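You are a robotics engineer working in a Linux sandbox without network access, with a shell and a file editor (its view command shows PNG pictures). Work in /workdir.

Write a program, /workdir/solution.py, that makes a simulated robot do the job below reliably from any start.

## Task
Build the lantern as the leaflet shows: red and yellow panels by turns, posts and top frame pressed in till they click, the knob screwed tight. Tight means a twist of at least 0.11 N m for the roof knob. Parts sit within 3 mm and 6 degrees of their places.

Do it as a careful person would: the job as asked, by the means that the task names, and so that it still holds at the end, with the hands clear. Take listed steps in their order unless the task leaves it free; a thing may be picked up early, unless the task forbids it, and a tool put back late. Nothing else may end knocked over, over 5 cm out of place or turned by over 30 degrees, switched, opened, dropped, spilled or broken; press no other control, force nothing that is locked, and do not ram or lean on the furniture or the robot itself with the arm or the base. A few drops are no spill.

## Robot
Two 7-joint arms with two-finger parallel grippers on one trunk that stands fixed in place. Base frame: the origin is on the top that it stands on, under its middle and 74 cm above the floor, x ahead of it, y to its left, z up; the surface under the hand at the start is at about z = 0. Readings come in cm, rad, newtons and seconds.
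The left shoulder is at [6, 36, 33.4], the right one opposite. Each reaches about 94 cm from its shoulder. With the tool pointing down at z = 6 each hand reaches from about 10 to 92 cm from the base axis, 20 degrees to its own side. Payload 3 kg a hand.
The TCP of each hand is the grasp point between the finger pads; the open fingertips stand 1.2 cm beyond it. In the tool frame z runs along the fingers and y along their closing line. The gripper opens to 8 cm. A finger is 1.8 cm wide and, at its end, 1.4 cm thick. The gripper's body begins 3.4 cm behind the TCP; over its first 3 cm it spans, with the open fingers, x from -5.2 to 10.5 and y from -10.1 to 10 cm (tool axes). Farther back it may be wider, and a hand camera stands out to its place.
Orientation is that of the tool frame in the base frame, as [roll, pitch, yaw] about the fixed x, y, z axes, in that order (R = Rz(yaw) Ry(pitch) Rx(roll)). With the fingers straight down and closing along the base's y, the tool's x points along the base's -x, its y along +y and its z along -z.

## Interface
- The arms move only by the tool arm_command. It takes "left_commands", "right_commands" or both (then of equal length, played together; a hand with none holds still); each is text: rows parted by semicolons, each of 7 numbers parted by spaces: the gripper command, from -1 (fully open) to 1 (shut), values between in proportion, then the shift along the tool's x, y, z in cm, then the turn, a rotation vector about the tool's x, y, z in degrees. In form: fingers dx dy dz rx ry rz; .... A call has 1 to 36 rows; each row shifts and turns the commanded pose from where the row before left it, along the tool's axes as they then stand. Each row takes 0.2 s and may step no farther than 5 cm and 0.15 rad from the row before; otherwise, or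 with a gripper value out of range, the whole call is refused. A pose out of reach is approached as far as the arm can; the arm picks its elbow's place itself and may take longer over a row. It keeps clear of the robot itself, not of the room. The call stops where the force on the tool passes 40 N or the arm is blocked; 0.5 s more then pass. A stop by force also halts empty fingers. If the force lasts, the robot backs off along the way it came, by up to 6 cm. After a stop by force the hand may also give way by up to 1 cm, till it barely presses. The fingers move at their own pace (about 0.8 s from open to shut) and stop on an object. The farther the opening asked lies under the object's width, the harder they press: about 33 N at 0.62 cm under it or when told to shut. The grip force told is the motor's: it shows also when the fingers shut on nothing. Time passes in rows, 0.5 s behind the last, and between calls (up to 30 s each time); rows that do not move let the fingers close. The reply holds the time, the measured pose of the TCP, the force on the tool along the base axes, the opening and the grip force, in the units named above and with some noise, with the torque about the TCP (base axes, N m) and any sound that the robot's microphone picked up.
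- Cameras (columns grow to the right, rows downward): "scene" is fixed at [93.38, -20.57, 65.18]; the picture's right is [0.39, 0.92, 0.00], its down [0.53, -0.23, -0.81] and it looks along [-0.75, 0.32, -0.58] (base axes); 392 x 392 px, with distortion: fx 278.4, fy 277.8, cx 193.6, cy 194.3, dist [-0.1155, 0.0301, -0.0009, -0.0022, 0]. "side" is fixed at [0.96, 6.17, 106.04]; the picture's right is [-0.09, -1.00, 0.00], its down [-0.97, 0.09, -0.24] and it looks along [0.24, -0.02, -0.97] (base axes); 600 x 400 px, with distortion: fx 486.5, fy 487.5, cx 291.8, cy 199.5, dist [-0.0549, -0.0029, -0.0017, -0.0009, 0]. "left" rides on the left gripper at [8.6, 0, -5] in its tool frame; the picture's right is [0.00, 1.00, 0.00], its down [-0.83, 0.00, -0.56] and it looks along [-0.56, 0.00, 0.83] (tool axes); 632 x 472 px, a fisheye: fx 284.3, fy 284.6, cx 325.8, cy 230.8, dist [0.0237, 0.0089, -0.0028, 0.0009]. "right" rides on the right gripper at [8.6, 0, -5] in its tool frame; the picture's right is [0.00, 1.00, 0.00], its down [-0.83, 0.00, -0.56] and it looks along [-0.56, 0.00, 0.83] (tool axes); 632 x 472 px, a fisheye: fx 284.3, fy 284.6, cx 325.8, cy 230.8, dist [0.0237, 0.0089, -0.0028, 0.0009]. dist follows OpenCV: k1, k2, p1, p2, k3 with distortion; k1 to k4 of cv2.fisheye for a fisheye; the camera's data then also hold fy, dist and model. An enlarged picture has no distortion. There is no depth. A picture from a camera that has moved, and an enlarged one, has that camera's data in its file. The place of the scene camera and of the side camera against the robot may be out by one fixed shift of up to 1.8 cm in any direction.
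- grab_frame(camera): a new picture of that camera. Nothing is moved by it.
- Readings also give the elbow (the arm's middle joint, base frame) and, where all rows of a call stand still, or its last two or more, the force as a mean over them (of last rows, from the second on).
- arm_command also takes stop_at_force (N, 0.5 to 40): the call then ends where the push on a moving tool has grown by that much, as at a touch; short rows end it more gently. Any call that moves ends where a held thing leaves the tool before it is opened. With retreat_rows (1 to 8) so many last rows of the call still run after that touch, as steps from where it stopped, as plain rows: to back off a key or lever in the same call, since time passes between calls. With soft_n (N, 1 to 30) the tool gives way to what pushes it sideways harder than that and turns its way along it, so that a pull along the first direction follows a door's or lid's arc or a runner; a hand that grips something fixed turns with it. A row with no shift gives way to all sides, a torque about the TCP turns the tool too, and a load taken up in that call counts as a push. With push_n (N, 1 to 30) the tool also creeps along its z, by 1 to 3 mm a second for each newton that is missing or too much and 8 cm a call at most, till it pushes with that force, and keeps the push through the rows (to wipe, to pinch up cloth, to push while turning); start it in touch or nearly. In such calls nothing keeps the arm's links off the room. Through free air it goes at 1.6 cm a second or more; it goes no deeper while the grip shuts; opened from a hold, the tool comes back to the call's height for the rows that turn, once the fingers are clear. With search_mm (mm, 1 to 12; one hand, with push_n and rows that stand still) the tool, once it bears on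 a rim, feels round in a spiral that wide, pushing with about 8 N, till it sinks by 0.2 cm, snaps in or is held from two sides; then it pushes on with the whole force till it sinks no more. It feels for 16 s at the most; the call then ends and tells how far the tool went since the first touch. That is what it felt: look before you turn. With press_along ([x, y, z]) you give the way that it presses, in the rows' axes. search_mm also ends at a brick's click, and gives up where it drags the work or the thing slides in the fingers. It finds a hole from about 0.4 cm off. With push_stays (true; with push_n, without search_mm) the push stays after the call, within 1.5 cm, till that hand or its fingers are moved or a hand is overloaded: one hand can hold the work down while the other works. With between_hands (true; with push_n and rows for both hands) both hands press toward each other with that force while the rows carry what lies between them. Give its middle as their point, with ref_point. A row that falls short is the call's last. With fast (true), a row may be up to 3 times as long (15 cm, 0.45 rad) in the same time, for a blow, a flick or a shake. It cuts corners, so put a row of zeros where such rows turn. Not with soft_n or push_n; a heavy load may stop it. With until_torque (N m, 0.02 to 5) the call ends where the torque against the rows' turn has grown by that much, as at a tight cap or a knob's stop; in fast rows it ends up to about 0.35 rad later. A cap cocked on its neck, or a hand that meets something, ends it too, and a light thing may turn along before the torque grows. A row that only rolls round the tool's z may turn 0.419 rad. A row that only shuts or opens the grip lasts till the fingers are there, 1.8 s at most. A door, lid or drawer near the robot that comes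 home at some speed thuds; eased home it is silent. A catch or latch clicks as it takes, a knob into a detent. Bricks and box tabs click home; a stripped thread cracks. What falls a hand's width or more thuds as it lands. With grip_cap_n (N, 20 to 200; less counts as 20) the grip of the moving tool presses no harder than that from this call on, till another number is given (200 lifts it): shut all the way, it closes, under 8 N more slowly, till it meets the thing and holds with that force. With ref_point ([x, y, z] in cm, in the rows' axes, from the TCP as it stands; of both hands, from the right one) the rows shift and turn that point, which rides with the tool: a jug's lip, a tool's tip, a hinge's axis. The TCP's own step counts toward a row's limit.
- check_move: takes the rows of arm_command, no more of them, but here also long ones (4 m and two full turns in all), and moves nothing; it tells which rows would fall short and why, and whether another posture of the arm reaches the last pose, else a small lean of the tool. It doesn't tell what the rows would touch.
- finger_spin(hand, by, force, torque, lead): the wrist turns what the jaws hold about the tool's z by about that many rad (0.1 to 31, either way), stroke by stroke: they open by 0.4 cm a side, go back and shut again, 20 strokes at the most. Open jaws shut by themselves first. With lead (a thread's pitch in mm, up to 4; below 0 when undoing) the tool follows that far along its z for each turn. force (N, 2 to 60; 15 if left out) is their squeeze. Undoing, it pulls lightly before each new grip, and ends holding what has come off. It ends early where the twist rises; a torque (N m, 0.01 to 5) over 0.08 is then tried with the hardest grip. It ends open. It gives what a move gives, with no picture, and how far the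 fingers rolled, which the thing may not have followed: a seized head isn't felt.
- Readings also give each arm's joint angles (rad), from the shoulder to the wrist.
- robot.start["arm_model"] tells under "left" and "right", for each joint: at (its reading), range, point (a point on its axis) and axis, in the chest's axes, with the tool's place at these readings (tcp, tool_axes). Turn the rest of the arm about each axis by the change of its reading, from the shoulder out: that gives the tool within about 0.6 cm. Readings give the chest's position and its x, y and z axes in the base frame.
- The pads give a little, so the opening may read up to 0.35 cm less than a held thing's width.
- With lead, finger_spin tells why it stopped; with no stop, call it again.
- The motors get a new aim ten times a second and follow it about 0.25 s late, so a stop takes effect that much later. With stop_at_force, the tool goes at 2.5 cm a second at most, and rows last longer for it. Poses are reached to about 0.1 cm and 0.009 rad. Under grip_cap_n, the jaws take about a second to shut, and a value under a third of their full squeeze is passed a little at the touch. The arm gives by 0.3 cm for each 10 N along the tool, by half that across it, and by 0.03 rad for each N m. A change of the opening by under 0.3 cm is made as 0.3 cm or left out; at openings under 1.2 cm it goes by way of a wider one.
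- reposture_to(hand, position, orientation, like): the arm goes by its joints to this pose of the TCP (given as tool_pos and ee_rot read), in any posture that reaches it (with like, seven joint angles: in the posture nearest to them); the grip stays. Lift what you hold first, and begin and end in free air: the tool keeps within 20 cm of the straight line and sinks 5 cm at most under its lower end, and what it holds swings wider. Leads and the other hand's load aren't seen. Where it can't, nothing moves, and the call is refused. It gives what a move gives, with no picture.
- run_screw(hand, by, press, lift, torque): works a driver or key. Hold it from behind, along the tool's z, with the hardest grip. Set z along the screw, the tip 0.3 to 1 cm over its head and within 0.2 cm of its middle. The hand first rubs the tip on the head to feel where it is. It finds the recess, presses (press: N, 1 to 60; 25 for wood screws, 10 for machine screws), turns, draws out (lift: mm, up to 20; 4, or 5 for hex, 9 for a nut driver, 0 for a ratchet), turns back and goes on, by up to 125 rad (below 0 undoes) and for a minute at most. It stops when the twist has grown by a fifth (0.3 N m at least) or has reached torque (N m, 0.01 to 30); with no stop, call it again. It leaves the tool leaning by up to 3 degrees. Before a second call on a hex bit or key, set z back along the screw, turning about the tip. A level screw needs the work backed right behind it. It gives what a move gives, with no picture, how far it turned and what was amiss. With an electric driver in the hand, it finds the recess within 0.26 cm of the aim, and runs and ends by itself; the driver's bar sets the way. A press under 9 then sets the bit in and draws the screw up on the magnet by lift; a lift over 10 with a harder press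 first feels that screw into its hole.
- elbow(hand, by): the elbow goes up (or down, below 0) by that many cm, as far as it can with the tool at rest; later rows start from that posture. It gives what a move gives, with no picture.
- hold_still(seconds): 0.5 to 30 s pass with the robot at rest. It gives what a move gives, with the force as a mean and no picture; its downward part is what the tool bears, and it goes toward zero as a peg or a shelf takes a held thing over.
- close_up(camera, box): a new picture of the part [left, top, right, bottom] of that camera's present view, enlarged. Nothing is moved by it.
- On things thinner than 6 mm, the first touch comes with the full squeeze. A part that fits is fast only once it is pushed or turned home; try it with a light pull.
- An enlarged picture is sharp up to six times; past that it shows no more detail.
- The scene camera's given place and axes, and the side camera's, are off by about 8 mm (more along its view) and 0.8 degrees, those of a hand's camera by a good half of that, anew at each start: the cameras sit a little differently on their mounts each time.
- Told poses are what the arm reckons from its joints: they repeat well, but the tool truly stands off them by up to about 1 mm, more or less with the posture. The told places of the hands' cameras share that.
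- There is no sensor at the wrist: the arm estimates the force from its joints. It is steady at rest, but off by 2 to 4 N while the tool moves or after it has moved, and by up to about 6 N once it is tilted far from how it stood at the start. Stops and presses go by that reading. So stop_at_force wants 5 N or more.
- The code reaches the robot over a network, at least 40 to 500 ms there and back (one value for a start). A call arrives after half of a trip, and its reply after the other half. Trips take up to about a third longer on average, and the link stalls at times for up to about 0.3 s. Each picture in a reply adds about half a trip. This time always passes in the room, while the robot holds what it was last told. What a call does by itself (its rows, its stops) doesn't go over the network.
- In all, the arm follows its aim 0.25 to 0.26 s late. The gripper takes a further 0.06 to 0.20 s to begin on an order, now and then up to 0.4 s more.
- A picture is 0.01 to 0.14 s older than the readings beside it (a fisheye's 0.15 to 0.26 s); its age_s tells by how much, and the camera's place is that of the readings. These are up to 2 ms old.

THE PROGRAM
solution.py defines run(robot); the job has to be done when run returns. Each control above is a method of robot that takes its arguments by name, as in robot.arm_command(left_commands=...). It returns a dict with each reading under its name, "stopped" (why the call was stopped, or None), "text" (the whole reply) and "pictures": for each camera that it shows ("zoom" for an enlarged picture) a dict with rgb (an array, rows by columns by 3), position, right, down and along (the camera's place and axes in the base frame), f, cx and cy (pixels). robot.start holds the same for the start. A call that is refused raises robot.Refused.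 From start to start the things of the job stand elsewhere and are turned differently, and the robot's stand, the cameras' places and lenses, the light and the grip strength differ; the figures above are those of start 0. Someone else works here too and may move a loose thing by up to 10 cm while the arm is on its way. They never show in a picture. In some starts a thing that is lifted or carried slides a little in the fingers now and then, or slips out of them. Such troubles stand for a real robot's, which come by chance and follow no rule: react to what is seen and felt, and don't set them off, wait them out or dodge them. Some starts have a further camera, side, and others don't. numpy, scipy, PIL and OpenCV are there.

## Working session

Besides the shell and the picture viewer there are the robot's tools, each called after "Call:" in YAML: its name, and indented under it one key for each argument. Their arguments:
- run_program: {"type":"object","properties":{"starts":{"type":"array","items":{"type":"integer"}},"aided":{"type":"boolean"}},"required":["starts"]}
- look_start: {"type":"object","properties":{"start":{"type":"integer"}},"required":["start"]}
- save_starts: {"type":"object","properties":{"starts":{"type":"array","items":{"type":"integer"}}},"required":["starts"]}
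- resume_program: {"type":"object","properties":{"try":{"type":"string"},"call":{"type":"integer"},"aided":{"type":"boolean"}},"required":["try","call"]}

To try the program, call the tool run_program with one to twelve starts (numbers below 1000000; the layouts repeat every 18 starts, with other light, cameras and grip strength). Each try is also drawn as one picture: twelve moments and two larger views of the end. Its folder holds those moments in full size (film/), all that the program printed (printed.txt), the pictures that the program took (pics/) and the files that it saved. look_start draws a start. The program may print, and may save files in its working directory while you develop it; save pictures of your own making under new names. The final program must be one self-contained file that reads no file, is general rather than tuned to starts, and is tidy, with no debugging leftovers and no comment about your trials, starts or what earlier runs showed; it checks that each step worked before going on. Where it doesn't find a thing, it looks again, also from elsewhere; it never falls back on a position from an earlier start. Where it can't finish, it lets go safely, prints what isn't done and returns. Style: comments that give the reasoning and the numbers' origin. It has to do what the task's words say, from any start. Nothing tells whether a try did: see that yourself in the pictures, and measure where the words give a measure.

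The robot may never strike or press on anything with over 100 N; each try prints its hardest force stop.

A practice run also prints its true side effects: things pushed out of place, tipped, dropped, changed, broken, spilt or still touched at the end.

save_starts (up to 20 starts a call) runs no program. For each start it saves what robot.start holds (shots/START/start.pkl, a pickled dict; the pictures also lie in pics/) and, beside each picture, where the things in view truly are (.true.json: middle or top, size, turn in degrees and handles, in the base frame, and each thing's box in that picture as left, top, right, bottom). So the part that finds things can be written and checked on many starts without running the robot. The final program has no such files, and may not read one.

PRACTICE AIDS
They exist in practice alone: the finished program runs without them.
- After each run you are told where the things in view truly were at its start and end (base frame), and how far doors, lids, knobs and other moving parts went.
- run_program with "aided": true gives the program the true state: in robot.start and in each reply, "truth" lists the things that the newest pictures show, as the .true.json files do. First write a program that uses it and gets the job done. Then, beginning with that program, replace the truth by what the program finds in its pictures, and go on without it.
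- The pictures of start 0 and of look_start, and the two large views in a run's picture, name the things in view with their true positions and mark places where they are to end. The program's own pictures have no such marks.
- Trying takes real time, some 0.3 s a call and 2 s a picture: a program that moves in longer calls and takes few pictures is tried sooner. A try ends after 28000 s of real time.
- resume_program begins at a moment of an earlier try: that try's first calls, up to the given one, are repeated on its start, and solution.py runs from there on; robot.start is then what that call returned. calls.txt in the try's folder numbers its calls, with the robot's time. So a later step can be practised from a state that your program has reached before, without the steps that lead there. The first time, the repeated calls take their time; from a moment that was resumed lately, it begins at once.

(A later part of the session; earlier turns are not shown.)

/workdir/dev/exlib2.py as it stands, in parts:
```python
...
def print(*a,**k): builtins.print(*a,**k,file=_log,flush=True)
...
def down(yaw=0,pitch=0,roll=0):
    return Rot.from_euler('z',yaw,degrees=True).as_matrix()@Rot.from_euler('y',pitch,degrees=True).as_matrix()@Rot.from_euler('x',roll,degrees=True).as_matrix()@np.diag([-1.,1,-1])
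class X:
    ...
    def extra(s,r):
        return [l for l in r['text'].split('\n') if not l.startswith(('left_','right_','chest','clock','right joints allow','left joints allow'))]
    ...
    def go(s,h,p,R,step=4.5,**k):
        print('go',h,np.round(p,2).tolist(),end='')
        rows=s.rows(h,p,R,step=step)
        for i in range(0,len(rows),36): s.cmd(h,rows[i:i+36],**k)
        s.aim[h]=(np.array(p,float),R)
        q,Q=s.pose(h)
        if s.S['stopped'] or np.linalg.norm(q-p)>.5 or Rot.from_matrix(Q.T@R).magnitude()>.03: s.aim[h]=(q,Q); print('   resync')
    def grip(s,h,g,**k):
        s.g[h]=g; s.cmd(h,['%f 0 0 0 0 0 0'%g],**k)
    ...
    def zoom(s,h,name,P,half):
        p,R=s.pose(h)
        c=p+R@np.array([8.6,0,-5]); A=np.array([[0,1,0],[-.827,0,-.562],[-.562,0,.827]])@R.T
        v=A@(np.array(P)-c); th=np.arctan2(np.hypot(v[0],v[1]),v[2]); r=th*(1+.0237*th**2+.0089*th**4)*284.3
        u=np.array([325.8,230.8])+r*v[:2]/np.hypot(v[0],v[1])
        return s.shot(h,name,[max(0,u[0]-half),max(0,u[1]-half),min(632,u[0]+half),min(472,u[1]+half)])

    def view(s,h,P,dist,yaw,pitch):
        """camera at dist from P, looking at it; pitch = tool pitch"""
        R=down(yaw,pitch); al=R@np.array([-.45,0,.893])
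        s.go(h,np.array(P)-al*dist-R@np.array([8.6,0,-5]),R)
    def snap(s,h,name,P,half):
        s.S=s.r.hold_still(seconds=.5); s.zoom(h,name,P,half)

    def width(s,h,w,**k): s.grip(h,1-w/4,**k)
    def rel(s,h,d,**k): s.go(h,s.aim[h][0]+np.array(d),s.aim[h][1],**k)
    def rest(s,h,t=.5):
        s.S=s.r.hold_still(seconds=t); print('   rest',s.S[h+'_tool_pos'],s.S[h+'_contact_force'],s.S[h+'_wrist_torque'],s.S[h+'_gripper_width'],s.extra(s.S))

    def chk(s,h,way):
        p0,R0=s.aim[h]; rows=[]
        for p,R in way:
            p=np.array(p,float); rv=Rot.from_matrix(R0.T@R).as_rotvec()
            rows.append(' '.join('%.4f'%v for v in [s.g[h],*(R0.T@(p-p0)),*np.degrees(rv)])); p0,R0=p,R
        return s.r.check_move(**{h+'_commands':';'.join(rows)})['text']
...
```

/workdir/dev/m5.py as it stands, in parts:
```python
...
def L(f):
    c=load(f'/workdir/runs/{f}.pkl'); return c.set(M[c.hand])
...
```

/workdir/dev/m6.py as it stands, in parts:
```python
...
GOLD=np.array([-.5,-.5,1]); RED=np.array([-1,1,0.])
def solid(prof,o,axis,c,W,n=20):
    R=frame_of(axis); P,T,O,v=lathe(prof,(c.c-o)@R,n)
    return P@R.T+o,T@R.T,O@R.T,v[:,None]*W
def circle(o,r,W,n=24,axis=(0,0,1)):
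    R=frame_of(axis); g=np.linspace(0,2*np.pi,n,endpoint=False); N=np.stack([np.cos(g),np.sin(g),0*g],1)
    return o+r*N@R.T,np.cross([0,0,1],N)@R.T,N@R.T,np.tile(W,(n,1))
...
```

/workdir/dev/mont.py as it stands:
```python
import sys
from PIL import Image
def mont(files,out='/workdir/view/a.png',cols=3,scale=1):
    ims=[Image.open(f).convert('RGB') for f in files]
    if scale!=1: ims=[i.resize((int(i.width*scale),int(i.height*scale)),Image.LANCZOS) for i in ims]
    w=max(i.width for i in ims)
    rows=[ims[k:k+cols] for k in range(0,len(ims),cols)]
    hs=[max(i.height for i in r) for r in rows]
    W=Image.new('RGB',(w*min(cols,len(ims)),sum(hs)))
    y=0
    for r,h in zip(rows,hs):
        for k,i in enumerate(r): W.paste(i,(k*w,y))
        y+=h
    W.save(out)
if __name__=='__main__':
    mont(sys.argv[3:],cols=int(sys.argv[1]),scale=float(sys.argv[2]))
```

```bash
cd /workdir/runs/011_start16; cut -c1-300 log.txt | sed -n '4,10p;26,45p';  cd ../..; python3 dev/mont.py 2 1 runs/011_start16/{fin,under}.png
```

```text
   [42.02, -38.01, 30.08] [3.138, -0.003, -1.569] F [1.7, -0.1, 0.0] w 3.02 0.0 None 224.8 []
go right [32.0, -35.25, 26.0]   [34.23, -35.94, 26.94] [-3.092, -0.278, -0.363] F [1.8, 0.9, -0.7] w 3.02 0.1 None 227.4 ["right hand out of reach, approached as far as the arm can: row 10 (row 10: the arm would meet the robot's body; short by 0.6 cm and 0.087 rad)"]
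   resync
go right [32.0, -35.25, 11.0]   [34.22, -35.95, 26.94] [-3.092, -0.278, -0.365] F [1.7, 1.0, -0.6] w 3.02 0.0 None 228.2 ["right hand out of reach, approached as far as the arm can: row 1 (row 1: the arm would meet the robot's body; short by 4.0 cm and 0.087 rad)"]
   resync
   [34.22, -35.95, 26.93] [-3.092, -0.278, -0.365] F [1.8, 0.9, -0.6] w 0.0 22.3 None 229.4 []
go right [32.0, -35.25, 26.0]   [34.22, -35.96, 26.93] [-3.093, -0.277, -0.356] F [1.2, 0.3, -0.8] w 0.0 22.4 None 230.2 ["right hand out of reach, approached as far as the arm can: row 1 (row 1: the arm would meet the robot's body; short by 0.8 cm and 0.105 rad)"]
go right [27.8, -35.2, 26.0]   [29.87, -23.96, 25.84] [3.135, -0.351, -0.37] F [1.7, -0.2, -0.1] w 0.0 24.1 None 246.9 ["right hand out of reach, approached as far as the arm can: row 1 (row 1: the arm would meet the robot's body; short by 3.8 cm and 0.122 rad)"]
   resync
go right [38.98, -5.97, 26.0]   [39.01, -5.88, 26.0] [3.14, -0.349, -1.044] F [2.0, -1.1, 0.2] w 0.0 24.3 None 248.7 []
go right [38.98, -5.97, 13.6]   [38.95, -5.9, 13.61] [3.133, -0.345, -1.045] F [1.5, 1.5, 1.4] w 0.0 24.1 None 249.9 []
   rest [38.94, -5.91, 13.6] [1.6, 1.4, 1.3] [-0.22, 0.26, -0.04] 0.0 []
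go right [38.98, -5.97, 10.8]   [38.87, -5.85, 10.79] [3.135, -0.344, -1.045] F [1.9, 0.5, 0.9] w 0.0 24.4 None 252.7 []
   rest [38.88, -5.87, 10.8] [2.0, 0.4, 1.0] [-0.15, 0.18, 0.04] 0.0 []
   [38.88, -5.86, 10.8] [3.135, -0.344, -1.045] F [2.0, 0.5, 1.0] w 3.01 0.1 None 255.0 []
go right [38.98, -5.97, 26.0]   [38.99, -5.96, 26.03] [3.137, -0.342, -1.046] F [0.7, 0.2, -2.9] w 3.01 0.0 None 256.4 []
go right [42, -30, 30]   [42.09, -29.94, 29.93] [3.136, 0.003, -1.567] F [0.1, 0.7, -1.7] w 3.01 0.2 None 259.0 []
   [45.03, 47.93, 38.08] [3.14, 0.0, 3.14] F [0.4, 2.6, -0.3] w 4.99 0.0 None 260.2 []
go left [42.66, 21.23, 20.0]   [42.69, 21.18, 20.03] [3.136, -0.002, -3.142] F [0.9, 1.3, 0.4] w 4.99 0.0 None 262.4 []
go left [42.66, 21.23, 4.25]   [42.7, 21.23, 4.24] [3.138, 0.0, 3.138] F [-1.1, 1.5, 0.2] w 4.99 0.1 None 264.2 []
   [42.69, 21.25, 4.23] [3.138, 0.0, 3.138] F [-0.7, 0.8, 0.2] w 2.1 30.1 None 265.4 []
go left [42.66, 21.23, 30.0]   [42.64, 21.15, 30.02] [3.138, -0.002, 3.14] F [1.3, 1.1, -1.2] w 2.1 30.5 None 267.5 []
   rest [42.68, 21.13, 30.0] [1.4, 1.6, -0.7] [-0.04, 0.26, -0.01] 2.1 []
go left [40, 8, 34]   [40.03, 7.92, 33.91] [-3.138, 0.612, 1.575] F [0.5, 3.4, -2.8] w 2.1 30.7 None 272.1 []
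   rest [40.02, 7.94, 33.9] [0.7, 3.2, -2.8] [-0.33, 0.19, 0.17] 2.1 []
go right [42, -30, 30]   [42.05, -29.91, 29.92] [3.136, 0.003, -1.567] F [1.2, 0.6, -0.9] w 3.01 0.0 None 274.8 []
go right [40, -13, 28]   [39.99, -12.96, 27.99] [3.121, 1.045, -1.588] F [2.9, 2.9, -0.9] w 3.01 0.2 None 277.0 []
```

View /workdir/view/a.png

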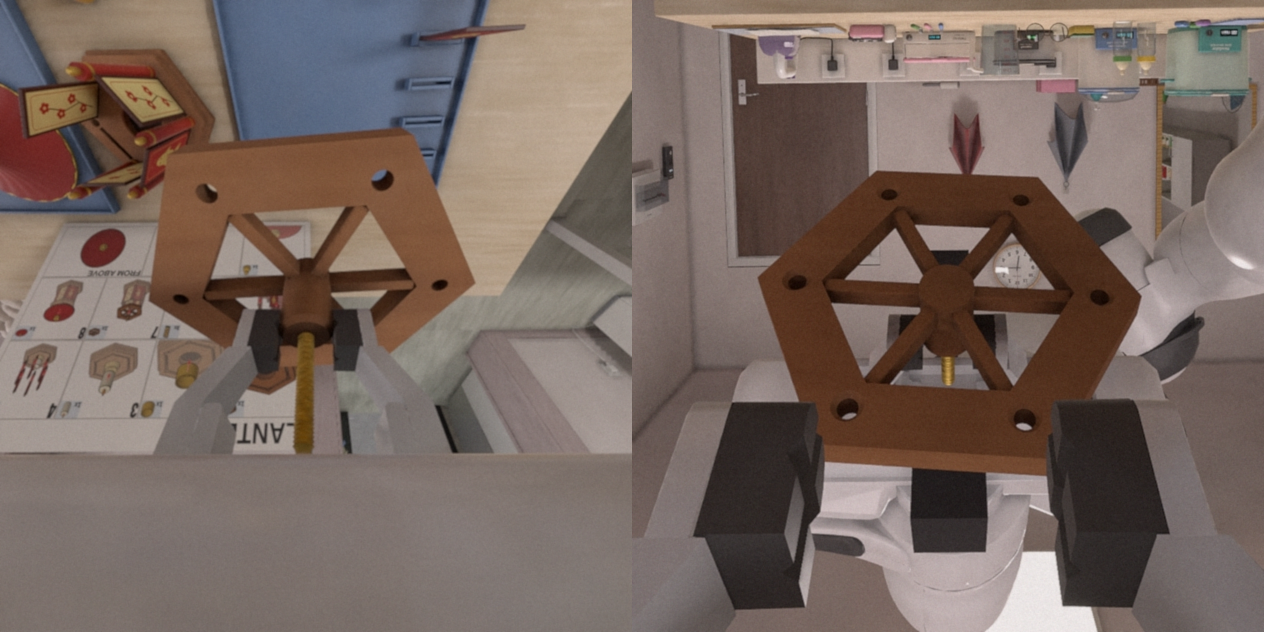

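```bash
cd /workdir; python3 dev/m6.py | grep -E "knob|hub|rim|holder"; cat dev/exlib2.py > solution.py; cat >> solution.py <<'E'
def run(robot):
    x=X(robot)
    h='left'; p,R=x.aim[h]; x.go(h,[p[0],p[1],32],R); x.go(h,[45,48,38],down(0))
    h='right'; B=np.array([38.98,.03]); R=down(180)
    x.go(h,[42,-38,30],down(90)); x.go(h,[42,-38,30],down(170)); 
    for P,a in (((32,-35.25),-150),((27.8,-35.2),-90)):
        R=down(170,-20)
        x.width(h,3); x.go(h,[*P,26],R); x.go(h,[*P,11.3],R); x.grip(h,1); x.go(h,[*P,26],R)
        T=B+6*np.array([np.cos(np.radians(a)),np.sin(np.radians(a))])
        R=down(a+270 if a==-90 else 120,-20)
        x.go(h,[*T,26],R); x.go(h,[*T,14],R); x.rest(h)
        x.go(h,[*T,11.2],R,stop_at_force=20); x.rest(h)
        x.width(h,3); x.go(h,[*T,26],R)
    x.go(h,[42,-35,30],down(90))
    h='left'; F=[42.66,21.23]; B=[39.07,-.03]
    x.width(h,5); x.go(h,[*F,20],down(2)); x.go(h,[*F,4.25],down(2)); x.grip(h,1); x.go(h,[*F,22],down(2)); x.rest(h)
    x.go(h,[*B,22],down(0)); x.go(h,[*B,17.6],down(0)); x.rest(h); x.zoom(h,'fin',[*B,15],220)
    x.go(h,[*B,15],down(0),stop_at_force=8); x.rest(h); x.zoom(h,'fin2',[*B,15],220)
    x.go(h,[*B,15],down(0),stop_at_force=35); x.rest(h); x.zoom(h,'fin3',[*B,15],220)
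    x.width(h,5); x.go(h,[*B,26],down(0)); x.go(h,[45,40,35],down(0))
    h='right'; x.view(h,[*B,12],22,90,-45); x.snap(h,'side',[*B,12],110)
E
```

```text
knob [ 25.931 -25.22    2.026   1.477   0.856   1.295   0.313   1.612   0.491   2.329   0.744   2.735   0.633   3.229   3.797  -0.015]
holder [25.327 -2.672  0.301  2.239  2.646]
hub [ 41.939 -21.1     5.351   1.498   0.362]
rim [ 41.941 -21.116   1.143   8.548]
```

Call:
resume_program:
  try: "runs/010_start16"
  call: 144
  aided: true

```text
start 16: the program ran to its end; ended at 295 s after 51 calls; force stops 0; side effects: none; picture: runs/012_start16/film.png
truly, at the start (base frame, cm): lantern base middle [39.0, 0.0, 1.2], turned -90.0 degrees; candle holder middle [25.4, -2.7, 1.4], turned -48.0 degrees; battery candle middle [14.7, 24.1, 3.5], turned 100.0 degrees; fish panel middle [26.7, 35.2, 6.1], turned -88.0 degrees; blossom panel middle [35.3, 35.5, 6.1], turned -88.0 degrees; fish panel middle [30.9, 35.3, 6.1], turned -88.0 degrees; blossom panel middle [39.5, 35.6, 6.1], turned -88.0 degrees; fish panel middle [43.7, 35.7, 6.1], turned -88.0 degrees; blossom panel middle [47.7, 35.8, 6.1], turned -88.0 degrees; lantern roof middle [42.0, -21.1, 2.9], turned -91.0 degrees; lantern post middle [27.8, -35.2, 6.7], turned -91.0 degrees; lantern post middle [32.0, -35.2, 6.7], turned -91.0 degrees; lantern post middle [36.2, -35.3, 6.7], turned -91.0 degrees; lantern post middle [40.4, -35.4, 6.7], turned -91.0 degrees; lantern post middle [44.6, -35.5, 6.7], turned -91.0 degrees; lantern post middle [48.8, -35.5, 6.7], turned -91.0 degrees
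truly, at the end (base frame, cm): lantern base middle [38.9, 0.0, 1.2], turned -90.0 degrees; candle holder middle [25.4, -2.7, 1.4], turned -48.0 degrees; battery candle middle [14.7, 24.1, 3.5], turned 100.0 degrees; fish panel middle [26.8, 35.2, 6.1], turned -88.0 degrees; blossom panel middle [36.0, -4.8, 6.7], turned -30.0 degrees; fish panel middle [31.2, 35.3, 6.1], turned -88.0 degrees; blossom panel middle [36.0, 4.8, 6.7], turned 30.0 degrees; fish panel middle [41.6, 4.5, 6.7], turned -30.0 degrees; blossom panel middle [43.7, -0.1, 6.7], turned -90.0 degrees; lantern roof middle [42.0, -21.1, 2.9], turned -91.0 degrees; lantern post middle [38.8, -6.0, 7.3], turned -81.0 degrees; lantern post middle [33.7, -3.0, 7.3], turned -142.0 degrees; lantern post middle [44.1, -3.0, 7.3], turned -91.0 degrees; lantern post middle [33.7, 3.0, 7.3], turned -92.0 degrees; lantern post middle [44.1, 3.0, 7.3], turned -91.0 degrees; lantern post middle [38.9, 6.0, 7.3], turned -91.0 degrees
```

```bash
cd /workdir/runs/012_start16; grep -v resync log.txt | cut -c1-200 | sed -n '13,15p;23,26p;33,46p';  cd ../..; python3 dev/mont.py 4 .7 runs/012_start16/{fin,fin2,fin3,side}.png
```

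```text
go right [33.78, -2.97, 11.2]   [33.8, -3.01, 11.97] [3.14, 0.35, -1.049] F [2.4, 2.4, 0.6] w 1.15 31.4 stopped in row 1 (right hand): the force on the tool changed by as much as was asked; the comman
   rest [33.76, -3.04, 11.97] [5.2, 4.6, 0.3] [-0.34, 0.28, 0.2] 1.15 []
   [33.75, -3.07, 11.93] [-3.138, 0.351, -1.047] F [2.8, 3.8, 0.1] w 2.94 0.0 None 241.4 []
go right [38.98, -5.97, 14.0]   [38.95, -6.06, 13.99] [-3.14, 0.351, 0.003] F [1.4, 1.6, 1.1] w 1.15 31.2 None 253.9 []
   rest [38.91, -6.05, 13.99] [1.5, 1.5, 0.9] [-0.09, 0.06, 0.0] 1.15 []
go right [38.98, -5.97, 11.2]   [39.06, -6.07, 11.88] [-3.14, 0.349, 0.002] F [1.3, 0.9, -0.5] w 1.15 30.8 stopped in row 1 (right hand): the force on the tool changed by as much as was asked; the com
   rest [38.95, -6.07, 11.88] [2.7, 0.0, -1.0] [-0.16, 0.05, 0.04] 1.15 []
   [42.62, 21.22, 4.25] [3.136, -0.002, -3.11] F [-0.2, 1.6, 1.2] w 2.1 31.4 None 270.4 []
go left [42.66, 21.23, 22.0]   [42.71, 21.21, 22.04] [3.141, 0.0, -3.11] F [-0.5, 0.2, -1.7] w 2.1 31.0 None 273.1 []
   rest [42.71, 21.21, 22.04] [-0.6, 0.2, -1.7] [-0.12, 0.01, 0.02] 2.1 []
go left [39.07, -0.03, 22.0]   [39.08, 0.12, 21.91] [3.138, 0.0, 3.137] F [0.0, 1.7, 0.4] w 2.1 31.3 None 276.5 []
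go left [39.07, -0.03, 17.6]   [38.97, -0.04, 17.57] [3.136, 0.001, 3.134] F [0.1, 0.4, -1.3] w 2.1 30.4 None 278.1 []
   rest [38.99, 0.0, 17.57] [-0.2, -0.2, -1.8] [0.13, 0.02, -0.01] 2.1 []
go left [39.07, -0.03, 15.0]   [39.03, -0.04, 16.22] [3.14, 0.002, 3.135] F [0.4, -0.1, 1.5] w 2.1 30.5 stopped in row 1 (left hand): the force on the tool changed by as much as was asked; the command
   rest [39.03, -0.04, 16.22] [0.4, -0.7, 0.9] [0.01, 0.05, 0.03] 2.1 []
go left [39.07, -0.03, 15.0]   [39.12, 0.03, 15.84] [3.142, 0.002, -3.138] F [3.1, 0.1, -0.1] w 2.11 30.8 stopped in row 1 (left hand): the force on the tool changed by as much as was asked; the comma
   rest [39.12, 0.03, 15.84] [3.0, 0.7, 0.8] [-0.09, 0.24, 0.17] 2.11 []
   [39.01, -0.03, 15.85] [3.142, 0.002, -3.138] F [0.4, 0.6, 0.3] w 5.01 0.1 None 287.4 []
go left [39.07, -0.03, 26.0]   [38.95, -0.08, 25.99] [3.141, -0.002, 3.14] F [-0.2, 1.1, -1.5] w 5.01 0.0 None 288.6 []
go left [45, 40, 35]   [45.11, 39.79, 35.05] [3.14, -0.006, 3.138] F [-0.8, 1.8, 2.0] w 5.01 0.1 None 292.0 []
go right [39.07, -11.31, 21.44]   [39.05, -11.21, 21.56] [-3.14, 0.782, -1.571] F [1.9, 0.8, -0.2] w 2.94 0.2 None 293.9 []
```

View /workdir/view/a.png

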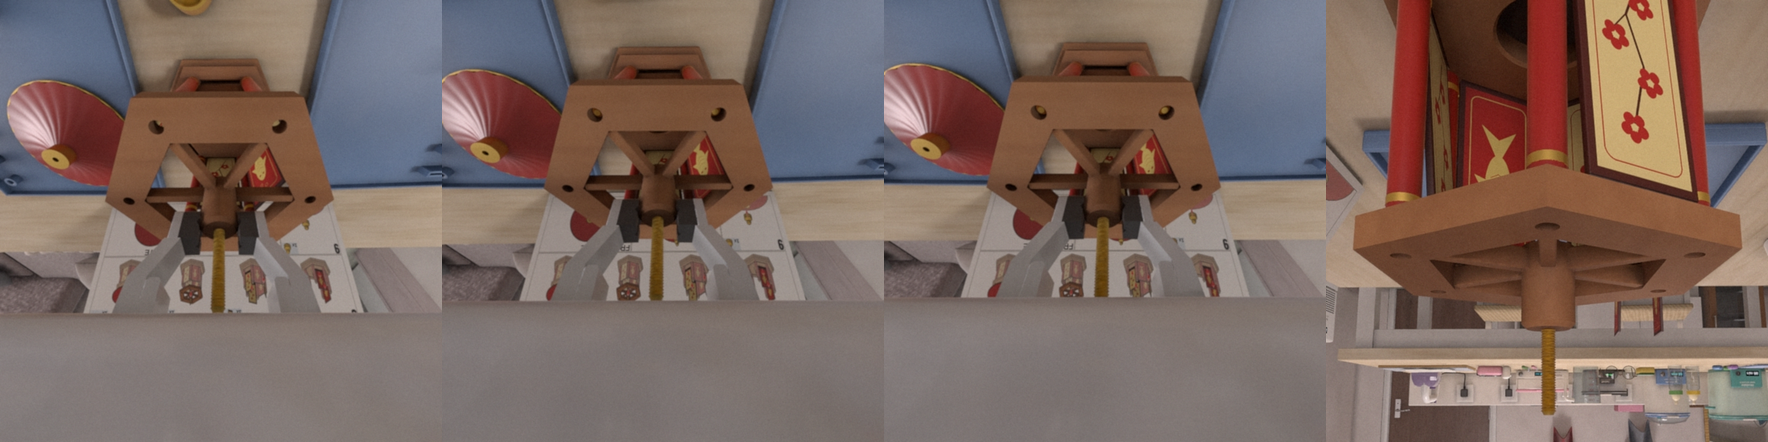

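```bash
cd /workdir/runs/012_start16; grep -n -o "heard[^']*" log.txt; grep -n "15.0\]" log.txt | cut -c1-60; tail -3 calls.txt
cat dev/exlib2.py > /dev/null 2>&1; cd /workdir; cat dev/exlib2.py > solution.py; cat >> solution.py <<'E'
def run(robot):
    x=X(robot)
    h='right'; p,R=x.aim[h]; x.go(h,[39,-20,30],down(90)); B=np.array([38.85,.03])
    P=[41.94,-21.1]; R=down(90)
    x.width(h,6); x.go(h,[*P,15],R); x.go(h,[*P,4.9],R); x.grip(h,1); x.go(h,[*P,27],R); x.rest(h)
    x.go(h,[*B,27],R); x.go(h,[*B,24.5],R); x.rest(h); x.zoom(h,'r0',[*B,22],220)
    x.view('left',[*B,18],24,-90,-55); x.snap('left','s0',[*B,18],110)
    x.go(h,[*B,16],R,stop_at_force=6); x.rest(h); x.width(h,6); x.go(h,[*B,27],R); x.snap('left','s1',[*B,16],110)
    x.zoom(h,'r1',[*B,19],80)
    # knob: drum centre, axis heading
    a=1.477; ax=np.array([np.cos(a),np.sin(a),0]); K=np.array([25.93,-25.22,1.9])+ax*1.0
    yaw=np.degrees(a)+180
    print(x.chk(h,[([*K[:2],20],down(90))]))
    x.go(h,[33,-22,27],down(90)); x.width(h,4.5)
    # hand leans toward the knob's tip, camera low
    R=down(np.degrees(a)+180-360,-45)
    for y,p in ((np.degrees(a),45),(np.degrees(a)-180,-45)):
        R=down(y,p); print(y,p,x.chk(h,[([33,-22,27],down(y/2+45)),([33,-22,27],down(y)),([*K[:2],22],R),(K,R)]))
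E
```

```text
13:heard: snap
26:heard: snap
44:heard: snap
41:go left [39.07, -0.03, 15.0]   [39.03, -0.04, 16.22] [3.1
44:go left [39.07, -0.03, 15.0]   [39.12, 0.03, 15.84] [3.14
193 293.9 s arm_command
194 295.0 s hold_still
195 295.1 s close_up
```

Call:
resume_program:
  try: "runs/012_start16"
  call: 194
  aided: true

```text
start 16: the program ran to its end; ended at 328 s after 26 calls; force stops 0; side effects: none; picture: runs/013_start16/film.png
truly, at the start (base frame, cm): lantern base middle [39.0, 0.0, 1.2], turned -90.0 degrees; candle holder middle [25.4, -2.7, 1.4], turned -48.0 degrees; battery candle middle [14.7, 24.1, 3.5], turned 100.0 degrees; fish panel middle [26.7, 35.2, 6.1], turned -88.0 degrees; blossom panel middle [35.3, 35.5, 6.1], turned -88.0 degrees; fish panel middle [30.9, 35.3, 6.1], turned -88.0 degrees; blossom panel middle [39.5, 35.6, 6.1], turned -88.0 degrees; fish panel middle [43.7, 35.7, 6.1], turned -88.0 degrees; blossom panel middle [47.7, 35.8, 6.1], turned -88.0 degrees; lantern roof middle [42.0, -21.1, 2.9], turned -91.0 degrees; lantern post middle [27.8, -35.2, 6.7], turned -91.0 degrees; lantern post middle [32.0, -35.2, 6.7], turned -91.0 degrees; lantern post middle [36.2, -35.3, 6.7], turned -91.0 degrees; lantern post middle [40.4, -35.4, 6.7], turned -91.0 degrees; lantern post middle [44.6, -35.5, 6.7], turned -91.0 degrees; lantern post middle [48.8, -35.5, 6.7], turned -91.0 degrees
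truly, at the end (base frame, cm): lantern base middle [38.9, 0.0, 1.2], turned -90.0 degrees; candle holder middle [25.4, -2.7, 1.4], turned -48.0 degrees; battery candle middle [14.7, 24.1, 3.5], turned 100.0 degrees; fish panel middle [26.8, 35.2, 6.1], turned -88.0 degrees; blossom panel middle [36.0, -4.8, 6.7], turned -30.0 degrees; fish panel middle [31.2, 35.3, 6.1], turned -88.0 degrees; blossom panel middle [36.0, 4.8, 6.7], turned 30.0 degrees; fish panel middle [41.6, 4.5, 6.7], turned -30.0 degrees; blossom panel middle [43.7, -0.1, 6.7], turned -90.0 degrees; lantern roof middle [38.9, 0.0, 15.9], turned -91.0 degrees; lantern post middle [38.8, -6.0, 7.3], turned -81.0 degrees; lantern post middle [33.7, -3.0, 7.3], turned -142.0 degrees; lantern post middle [44.1, -3.0, 7.3], turned -91.0 degrees; lantern post middle [33.7, 3.0, 7.3], turned -92.0 degrees; lantern post middle [44.1, 3.0, 7.3], turned -91.0 degrees; lantern post middle [38.9, 6.0, 7.3], turned -91.0 degrees
```

```bash
cd /workdir/runs/013_start16; grep -v resync log.txt | cut -c1-220 | sed -n '4,30p'; tail -3 calls.txt;  cd ../..; python3 dev/mont.py 4 .7 runs/013_start16/{r0,s0,s1,r1}.png
```

```text
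go right [41.94, -21.1, 4.9]   [42.04, -21.12, 4.87] [3.14, 0.003, -1.57] F [2.8, 1.3, -1.5] w 6.0 0.0 None 300.4 []
   [42.0, -21.07, 5.04] [3.14, 0.003, -1.57] F [1.3, 0.3, 3.4] w 2.98 31.2 None 301.9 []
go right [41.94, -21.1, 27.0]   [41.98, -21.11, 26.99] [3.14, 0.003, -1.57] F [2.1, 0.9, -2.8] w 2.98 31.1 None 304.3 []
   rest [41.97, -21.1, 27.0] [2.2, 0.9, -2.9] [-0.16, 0.2, -0.05] 2.98 []
go right [38.85, 0.03, 27.0]   [38.93, -0.09, 26.98] [-3.14, 0.0, -1.574] F [1.0, 1.1, -2.4] w 2.98 30.8 None 307.8 []
go right [38.85, 0.03, 24.5]   [38.86, 0.02, 24.44] [-3.14, 0.0, -1.574] F [1.3, 0.1, -2.8] w 2.98 31.0 None 309.3 []
   rest [38.86, 0.02, 24.49] [1.2, 0.4, -3.3] [-0.13, 0.06, -0.05] 2.98 []
go left [38.85, 14.75, 25.62]   [38.9, 14.77, 25.54] [-3.14, 0.958, 1.572] F [-1.0, 1.3, -0.6] w 8.0 0.2 None 314.3 []
go right [38.85, 0.03, 16.0]   [38.95, 0.08, 18.07] [-3.14, 0.0, -1.574] F [2.4, 1.3, 1.4] w 2.98 31.4 stopped in row 2 (right hand): the force on the tool changed by as much as was asked; the commanded pose now lies on 
   rest [38.94, 0.08, 18.07] [2.6, 1.6, 0.6] [-0.22, 0.18, -0.03] 2.98 []
   [38.94, 0.08, 18.06] [-3.14, 0.0, -1.574] F [2.3, 1.7, 0.7] w 5.97 0.1 None 321.7 []
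go right [38.85, 0.03, 27.0]   [38.79, -0.04, 27.01] [-3.14, 0.002, -1.574] F [0.8, 1.2, -0.8] w 5.97 0.1 None 322.7 []
right hand would fall short: row 1 (row 1: joint 2, 4 at its end (1 is at the shoulder); short by 1.3 cm and 0.0 rad; no clear posture reaches the last pose from here; it does with the tool turned by [0.0, -0.262, 0.0] r
go right [33, -22, 27]   [32.9, -22.01, 26.89] [-3.138, 0.005, -1.573] F [1.1, 0.5, -1.4] w 5.97 0.0 None 326.8 []
   [32.91, -22.01, 26.9] [-3.14, 0.002, -1.574] F [1.2, 0.7, -1.5] w 4.46 0.0 None 327.9 []
84.6258663408226 45 every row is in reach
-95.3741336591774 -45 every row is in reach
218 327.9 s arm_command
219 328.1 s check_move
220 328.2 s check_move
```

View /workdir/view/a.png

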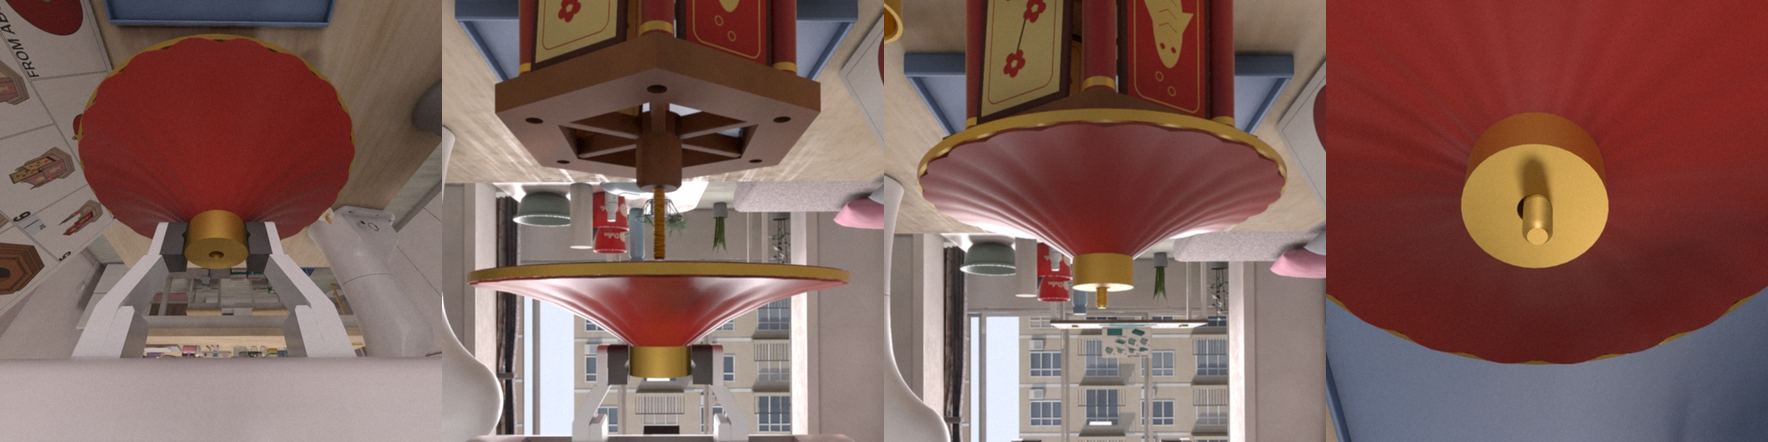

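```bash
cd /workdir; cat dev/exlib2.py > solution.py; cat >> solution.py <<'E'
def run(robot):
    x=X(robot)
    h='left'; x.go(h,[38.9,25,32],down(-90,-45))
    h='right'; B=np.array([38.88,.03])
    a=1.477; ax=np.array([np.cos(a),np.sin(a),0]); K=np.array([25.95,-25.22,1.9+.3])+ax*1.8
    y=np.degrees(a)-180
    x.go(h,[33,-22,27],down(0)); x.go(h,[33,-22,27],down(y)); R=down(y,-20); x.go(h,[*K[:2],20],R); x.go(h,K+[0,0,3],R)
    x.go(h,K,R,stop_at_force=6); x.grip(h,1); x.go(h,[*K[:2],12],R); x.zoom(h,'k0',x.aim[h][0],60)
    R=down(-95,10); x.go(h,[36,-24,14],R); R=down(-45,55); x.go(h,[40,-24,14],R); x.go(h,[40,-24,4],R); x.go(h,[40,-24,1.5],R,stop_at_force=6); x.rest(h)
    x.zoom(h,'k1',x.aim[h][0],60); x.width(h,4.5); x.zoom(h,'k2',x.aim[h][0],60); x.rel(h,[0,0,12]); x.go(h,[40,-24,12],down(0)); x.snap(h,'k3',[39,-23.5,2],60)
    x.go(h,[40,-24,12],down(90)); x.snap(h,'k4',[39,-23.5,2],60)
E
```

```text
(no output)
```

Call:
resume_program:
  try: "runs/013_start16"
  call: 218
  aided: true

```text
start 16: the program ran to its end; ended at 366 s after 24 calls; force stops 0; side effects: none; picture: runs/014_start16/film.png
truly, at the start (base frame, cm): lantern base middle [39.0, 0.0, 1.2], turned -90.0 degrees; candle holder middle [25.4, -2.7, 1.4], turned -48.0 degrees; battery candle middle [14.7, 24.1, 3.5], turned 100.0 degrees; fish panel middle [26.7, 35.2, 6.1], turned -88.0 degrees; blossom panel middle [35.3, 35.5, 6.1], turned -88.0 degrees; fish panel middle [30.9, 35.3, 6.1], turned -88.0 degrees; blossom panel middle [39.5, 35.6, 6.1], turned -88.0 degrees; fish panel middle [43.7, 35.7, 6.1], turned -88.0 degrees; blossom panel middle [47.7, 35.8, 6.1], turned -88.0 degrees; lantern roof middle [42.0, -21.1, 2.9], turned -91.0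 degrees; lantern post middle [27.8, -35.2, 6.7], turned -91.0 degrees; lantern post middle [32.0, -35.2, 6.7], turned -91.0 degrees; lantern post middle [36.2, -35.3, 6.7], turned -91.0 degrees; lantern post middle [40.4, -35.4, 6.7], turned -91.0 degrees; lantern post middle [44.6, -35.5, 6.7], turned -91.0 degrees; lantern post middle [48.8, -35.5, 6.7], turned -91.0 degrees
truly, at the end (base frame, cm): lantern base middle [38.9, 0.0, 1.2], turned -90.0 degrees; candle holder middle [25.4, -2.7, 1.4], turned -48.0 degrees; battery candle middle [14.7, 24.1, 3.5], turned 100.0 degrees; fish panel middle [26.8, 35.2, 6.1], turned -88.0 degrees; blossom panel middle [36.0, -4.8, 6.7], turned -30.0 degrees; fish panel middle [31.2, 35.3, 6.1], turned -88.0 degrees; blossom panel middle [36.0, 4.8, 6.7], turned 30.0 degrees; fish panel middle [41.6, 4.5, 6.7], turned -30.0 degrees; blossom panel middle [43.7, -0.1, 6.7], turned -90.0 degrees; lantern roof middle [38.9, 0.0, 15.9], turned -91.0 degrees; lantern post middle [38.8, -6.0, 7.3], turned -81.0 degrees; lantern post middle [33.7, -3.0, 7.3], turned -142.0 degrees; lantern post middle [44.1, -3.0, 7.3], turned -91.0 degrees; lantern post middle [33.7, 3.0, 7.3], turned -92.0 degrees; lantern post middle [44.1, 3.0, 7.3], turned -91.0 degrees; lantern post middle [38.9, 6.0, 7.3], turned -91.0 degrees
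```

```bash
cd /workdir/runs/014_start16; grep -v resync log.txt | cut -c1-200 | sed -n '4,30p'; tail -3 calls.txt;  cd ../..; python3 dev/mont.py 5 .55 runs/014_start16/k{0,1,2,3,4}.png; cat dev/m5.py | head -12
```

```text
go right [26.12, -23.43, 20.0]   [26.14, -23.51, 20.07] [3.138, 0.352, 1.478] F [2.1, 1.9, -0.4] w 7.97 0.0 None 336.4 []
go right [26.12, -23.43, 5.2]   [26.18, -23.44, 5.28] [-3.141, 0.351, 1.48] F [0.6, 0.9, -0.5] w 7.97 0.2 None 337.8 []
go right [26.12, -23.43, 2.2]   [26.17, -23.45, 2.25] [-3.141, 0.347, 1.48] F [0.3, 1.0, 0.3] w 7.97 0.1 None 339.6 []
   [26.14, -23.4, 2.25] [-3.14, 0.347, 1.494] F [-1.3, 3.8, -1.2] w 2.91 30.9 None 345.2 []
go right [26.12, -23.43, 12.0]   [26.13, -23.41, 12.01] [3.141, 0.344, 1.478] F [1.0, 1.4, -2.6] w 2.46 31.1 None 346.4 []
go right [36, -24, 14]   [36.04, -23.98, 14.07] [3.14, -0.171, 1.49] F [1.5, 1.4, -1.1] w 2.46 30.2 None 348.4 []
go right [40, -24, 14]   [39.99, -23.97, 14.03] [-3.14, -0.962, 2.36] F [0.3, 3.4, -0.6] w 2.46 31.2 None 350.8 []
go right [40, -24, 4]   [40.03, -23.97, 4.02] [-3.14, -0.958, 2.358] F [0.2, 4.4, -0.6] w 2.46 31.5 None 352.1 []
go right [40.0, -24.0, 1.5]   [39.94, -23.95, 2.74] [-3.14, -0.961, 2.358] F [0.1, 4.4, -0.9] w 2.46 30.6 stopped in row 1 (right hand): the force on the tool changed by as much as was asked; the comm
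   rest [39.96, -23.96, 2.76] [0.1, 4.4, -0.9] [-0.14, 0.14, 0.39] 2.46 []
   [39.96, -23.96, 2.75] [-3.14, -0.96, 2.358] F [0.0, 4.4, -0.3] w 4.46 0.1 None 356.2 []
go right [39.94, -23.95, 14.74]   [40.03, -23.96, 14.74] [-3.14, -0.955, 2.356] F [1.4, 3.0, -1.9] w 4.46 0.1 None 358.0 []
go right [40, -24, 12]   [39.98, -24.0, 12.03] [3.14, 0.005, -3.14] F [1.6, 1.2, -0.4] w 4.46 0.0 None 360.4 []
go right [40, -24, 12]   [40.07, -24.02, 11.96] [-3.14, 0.002, -1.564] F [1.7, 0.2, -1.7] w 4.46 0.0 None 365.0 []
240 365.0 s arm_command
241 366.1 s hold_still
242 366.2 s close_up
import sys; sys.path.insert(0,'/workdir/dev')
from geo import *
np.set_printoptions(precision=3,suppress=True,linewidth=150)
M={'left':np.load('/workdir/dev/mount16l.npy'),'right':np.load('/workdir/dev/mount16r.npy')}
def L(f):
    c=load(f'/workdir/runs/{f}.pkl'); return c.set(M[c.hand])
def side(c,o,w,z0,z1,step=.5,res=.02):
    d=np.array(o[:2])-c.c[:2]; d/=np.linalg.norm(d)
    xs=np.arange(-w,w,res); zs=np.arange(z1,z0,-res)
    return grid(c.plane([o[0],o[1],0],[d[1],-d[0],0],[0,0,1],xs,zs),xs,zs,step,1.2)
def hs(ims):
    H=max(i.shape[0] for i in ims); return np.hstack([np.pad(i,((0,H-i.shape[0]),(0,4),(0,0))) for i in ims])
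```

View /workdir/view/a.png

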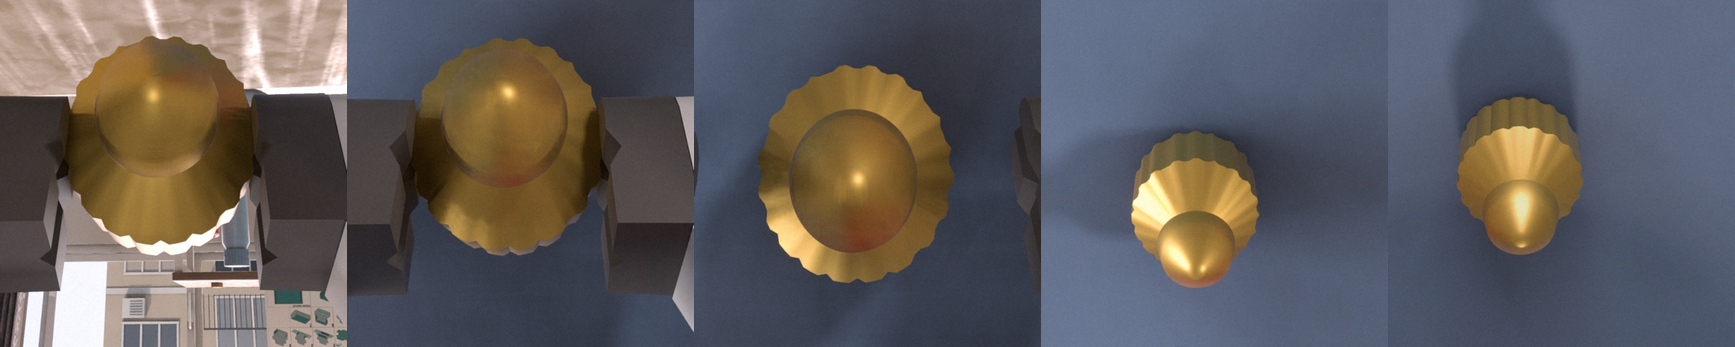

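```bash
cd /workdir; cat > dev/m9.py <<'E'
import sys; sys.path.insert(0,'/workdir/dev')
from m6 import *
prof=[(.86,0),(1.28,.3),(1.28,1.6),(.5,2.33),(.75,2.75),(.63,3.23),(.01,3.8)]
q=fit([L('014_start16/k3'),L('014_start16/k4')],lambda q,c:solid(prof,q[:3],[0,0,1],c,GOLD),[39.5,-23.5,.6],[60,40,20,10,6,4]); print(q)
c=L('013_start16/r1')
q=fit([c],lambda q,c:circle(q[:3],1.5,[1,-1,0.]),[38.85,0,18.2],[20,10,6,4]); print(q)
E
python3 dev/m9.py | grep -v "^n"
```

```text
[ 39.57  -23.636   0.79 ]
[38.832  0.022 18.375]
```

```bash
cd /workdir; cat dev/exlib2.py > solution.py; cat >> solution.py <<'E'
def run(robot):
    x=X(robot)
    h='right'; B=np.array([38.83,.02]); R=down(90); K=[39.57,-23.64]
    x.width(h,4.5); x.go(h,[*K,5],R); x.go(h,[*K,2.15],R,stop_at_force=8); x.grip(h,1); x.go(h,[*K,24],R); x.go(h,[*B,24],R); x.go(h,[*B,21.2],R); x.rest(h)
    x.view('left',[*B,19],22,-90,-55); x.snap('left','s0',[*B,19],50)
    x.go(h,[*B,19],R,stop_at_force=6); x.rest(h); x.snap('left','s1',[*B,19],50)
    for i in range(4):
        S=robot.finger_spin(hand=h,by=12,force=20,torque=.16,lead=1.0); x.S=S
        print('spin',S[h+'_tool_pos'],S[h+'_ee_rot'],S[h+'_contact_force'],S[h+'_wrist_torque'],S[h+'_gripper_width'],S['stopped'],S['clock'],x.extra(S),[k for k in S if 'left' not in k and 'right' not in k])
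        x.snap('left','t%d'%i,[*B,19],50)
E
```

```text
(no output)
```

Call:
resume_program:
  try: "runs/014_start16"
  call: 241
  aided: true

```text
start 16: the program ran to its end; ended at 397 s after 27 calls; force stops 0; side effects: ln frame is still touched; picture: runs/015_start16/film.png
truly, at the start (base frame, cm): lantern base middle [39.0, 0.0, 1.2], turned -90.0 degrees; candle holder middle [25.4, -2.7, 1.4], turned -48.0 degrees; battery candle middle [14.7, 24.1, 3.5], turned 100.0 degrees; fish panel middle [26.7, 35.2, 6.1], turned -88.0 degrees; blossom panel middle [35.3, 35.5, 6.1], turned -88.0 degrees; fish panel middle [30.9, 35.3, 6.1], turned -88.0 degrees; blossom panel middle [39.5, 35.6, 6.1], turned -88.0 degrees; fish panel middle [43.7, 35.7, 6.1], turned -88.0 degrees; blossom panel middle [47.7, 35.8, 6.1], turned -88.0 degrees; lantern roof middle [42.0, -21.1, 2.9], turned -91.0 degrees; lantern post middle [27.8, -35.2, 6.7], turned -91.0 degrees; lantern post middle [32.0, -35.2, 6.7], turned -91.0 degrees; lantern post middle [36.2, -35.3, 6.7], turned -91.0 degrees; lantern post middle [40.4, -35.4, 6.7], turned -91.0 degrees; lantern post middle [44.6, -35.5, 6.7], turned -91.0 degrees; lantern post middle [48.8, -35.5, 6.7], turned -91.0 degrees
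truly, at the end (base frame, cm): lantern base middle [38.9, 0.0, 1.2], turned -90.0 degrees; candle holder middle [25.4, -2.7, 1.4], turned -48.0 degrees; battery candle middle [14.7, 24.1, 3.5], turned 100.0 degrees; fish panel middle [26.8, 35.2, 6.1], turned -88.0 degrees; blossom panel middle [36.0, -4.8, 6.7], turned -30.0 degrees; fish panel middle [31.2, 35.3, 6.1], turned -88.0 degrees; blossom panel middle [36.0, 4.8, 6.7], turned 30.0 degrees; fish panel middle [41.6, 4.5, 6.7], turned -30.0 degrees; lantern roof middle [38.9, 0.0, 15.9], turned -91.0 degrees; lantern post middle [44.1, -3.0, 7.3], turned -91.0 degrees; lantern post middle [33.7, 3.0, 7.3], turned -92.0 degrees; lantern post middle [44.1, 3.0, 7.3], turned -91.0 degrees; lantern post middle [38.9, 6.0, 7.3], turned -91.0 degrees; top frame middle [38.9, 0.0, 15.8], turned -90.0 degrees; roof knob middle [35.8, -23.4, 1.7], turned -103.0 degrees; lantern leaflet middle [64.6, -0.2, 13.3], turned -90.0 degrees
```

```bash
cd /workdir/runs/015_start16; grep -v resync log.txt | cut -c1-420 | head -18; tail -3 calls.txt;  cd ../..; python3 dev/mont.py 5 .5 runs/015_start16/{s0,s1,t0,t1,t3}.png
```

```text
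   [40.08, -24.04, 12.05] [-3.14, 0.0, -1.571] F [2.1, 0.0, -1.4] w 4.46 0.0 None 366.8 []
go right [39.57, -23.64, 5.0]   [39.53, -23.55, 4.97] [-3.14, -0.002, -1.572] F [1.2, 0.5, -0.6] w 4.46 0.0 None 367.9 []
go right [39.57, -23.64, 2.15]   [39.58, -23.59, 2.14] [-3.14, 0.0, -1.571] F [1.8, 0.8, 0.3] w 4.46 0.1 None 369.7 []
   [39.56, -23.59, 2.13] [-3.142, 0.0, -1.571] F [1.8, 0.9, 0.5] w 2.54 31.1 None 370.7 []
go right [39.57, -23.64, 24.0]   [39.57, -23.72, 10.16] [-3.141, 0.004, -1.571] F [1.3, 1.8, -2.1] w 0.0 23.7 stopped in row 2 (right hand): the held thing left the tool; the commanded pose is now the measured one 371.8 ['stopped in row 2 (right hand): the held thing left the tool; the commanded pose is now the measured one']
go right [38.83, 0.02, 24.0]   [38.78, 0.03, 24.07] [-3.141, 0.002, -1.571] F [2.0, 0.8, -3.0] w 0.0 24.3 None 373.8 []
go right [38.83, 0.02, 21.2]   [38.72, 0.02, 21.19] [3.142, -0.002, -1.571] F [0.9, 1.0, -1.1] w 0.0 24.2 None 374.6 []
   rest [38.76, 0.01, 21.21] [0.9, 0.9, -1.3] [-0.15, 0.09, -0.08] 0.0 []
go left [38.83, 12.76, 26.34]   [38.79, 12.74, 26.31] [-3.136, 0.958, 1.572] F [-0.5, 1.8, -2.1] w 8.0 0.1 None 377.1 []
go right [38.83, 0.02, 19.0]   [38.89, -0.01, 20.49] [3.14, 0.0, -1.571] F [1.6, 1.1, -0.8] w 0.0 24.2 stopped in row 1 (right hand): the force on the tool changed by as much as was asked; the commanded pose now lies on the row's line, as far along as the tool got 380.1 ["stopped in row 1 (right hand): the force on the tool changed by as much as was asked; the commanded pose now lies on the row's line, as far along a
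   rest [38.88, 0.0, 20.49] [1.5, 1.1, -0.9] [-0.19, 0.16, -0.1] 0.0 []
spin [38.88, 0.0, 20.49] [3.142, 0.0, -1.571] [1.3, 0.9, -0.9] [-0.19, 0.15, -0.09] 0.0 the jaws are shut, and hold nothing 384.8 ['fingers rolled: 0.0', 'strokes: 0', 'stopped: the jaws are shut, and hold nothing'] ['stopped', 'text', 'clock', 'chest position', 'chest axes', 'fingers rolled', 'strokes', 'truth', 'pictures']
spin [38.88, 0.0, 20.49] [3.142, 0.0, -1.571] [1.3, 1.2, -0.9] [-0.19, 0.15, -0.11] 0.0 the jaws are shut, and hold nothing 388.6 ['fingers rolled: 0.0', 'strokes: 0', 'stopped: the jaws are shut, and hold nothing'] ['stopped', 'text', 'clock', 'chest position', 'chest axes', 'fingers rolled', 'strokes', 'truth', 'pictures']
spin [38.88, 0.0, 20.49] [3.142, 0.0, -1.571] [1.0, 0.8, -0.8] [-0.2, 0.15, -0.1] 0.0 the jaws are shut, and hold nothing 392.2 ['fingers rolled: 0.0', 'strokes: 0', 'stopped: the jaws are shut, and hold nothing'] ['stopped', 'text', 'clock', 'chest position', 'chest axes', 'fingers rolled', 'strokes', 'truth', 'pictures']
spin [38.88, 0.0, 20.49] [3.142, 0.0, -1.571] [1.4, 1.2, -1.1] [-0.2, 0.15, -0.11] 0.0 the jaws are shut, and hold nothing 395.9 ['fingers rolled: 0.0', 'strokes: 0', 'stopped: the jaws are shut, and hold nothing'] ['stopped', 'text', 'clock', 'chest position', 'chest axes', 'fingers rolled', 'strokes', 'truth', 'pictures']
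266 395.9 s finger_spin
267 397.0 s hold_still
268 397.1 s close_up
```

View /workdir/view/a.png

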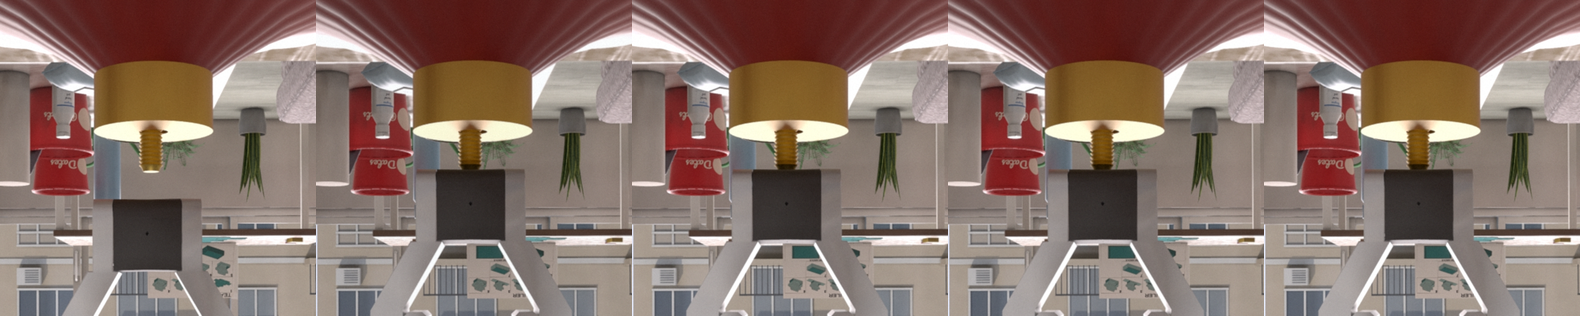

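```bash
cd /workdir; python3 - <<'E'
s=open('solution.py').read()
s=s.replace("x.go(h,[*K,2.15],R,stop_at_force=8); x.grip(h,1); x.go(h,[*K,24],R);","x.go(h,[*K,2.0],R,stop_at_force=8); x.grip(h,1); x.zoom(h,'g0',x.aim[h][0],60)\n    for z in (3,5,8,12,24):\n        x.go(h,[*K,z],R,step=1.5)\n        if x.S[h+'_gripper_width']<1: return\n        x.zoom(h,'g%d'%z,x.aim[h][0],60)\n   ")
open('solution.py','w').write(s)
E
```

```text
(no output)
```

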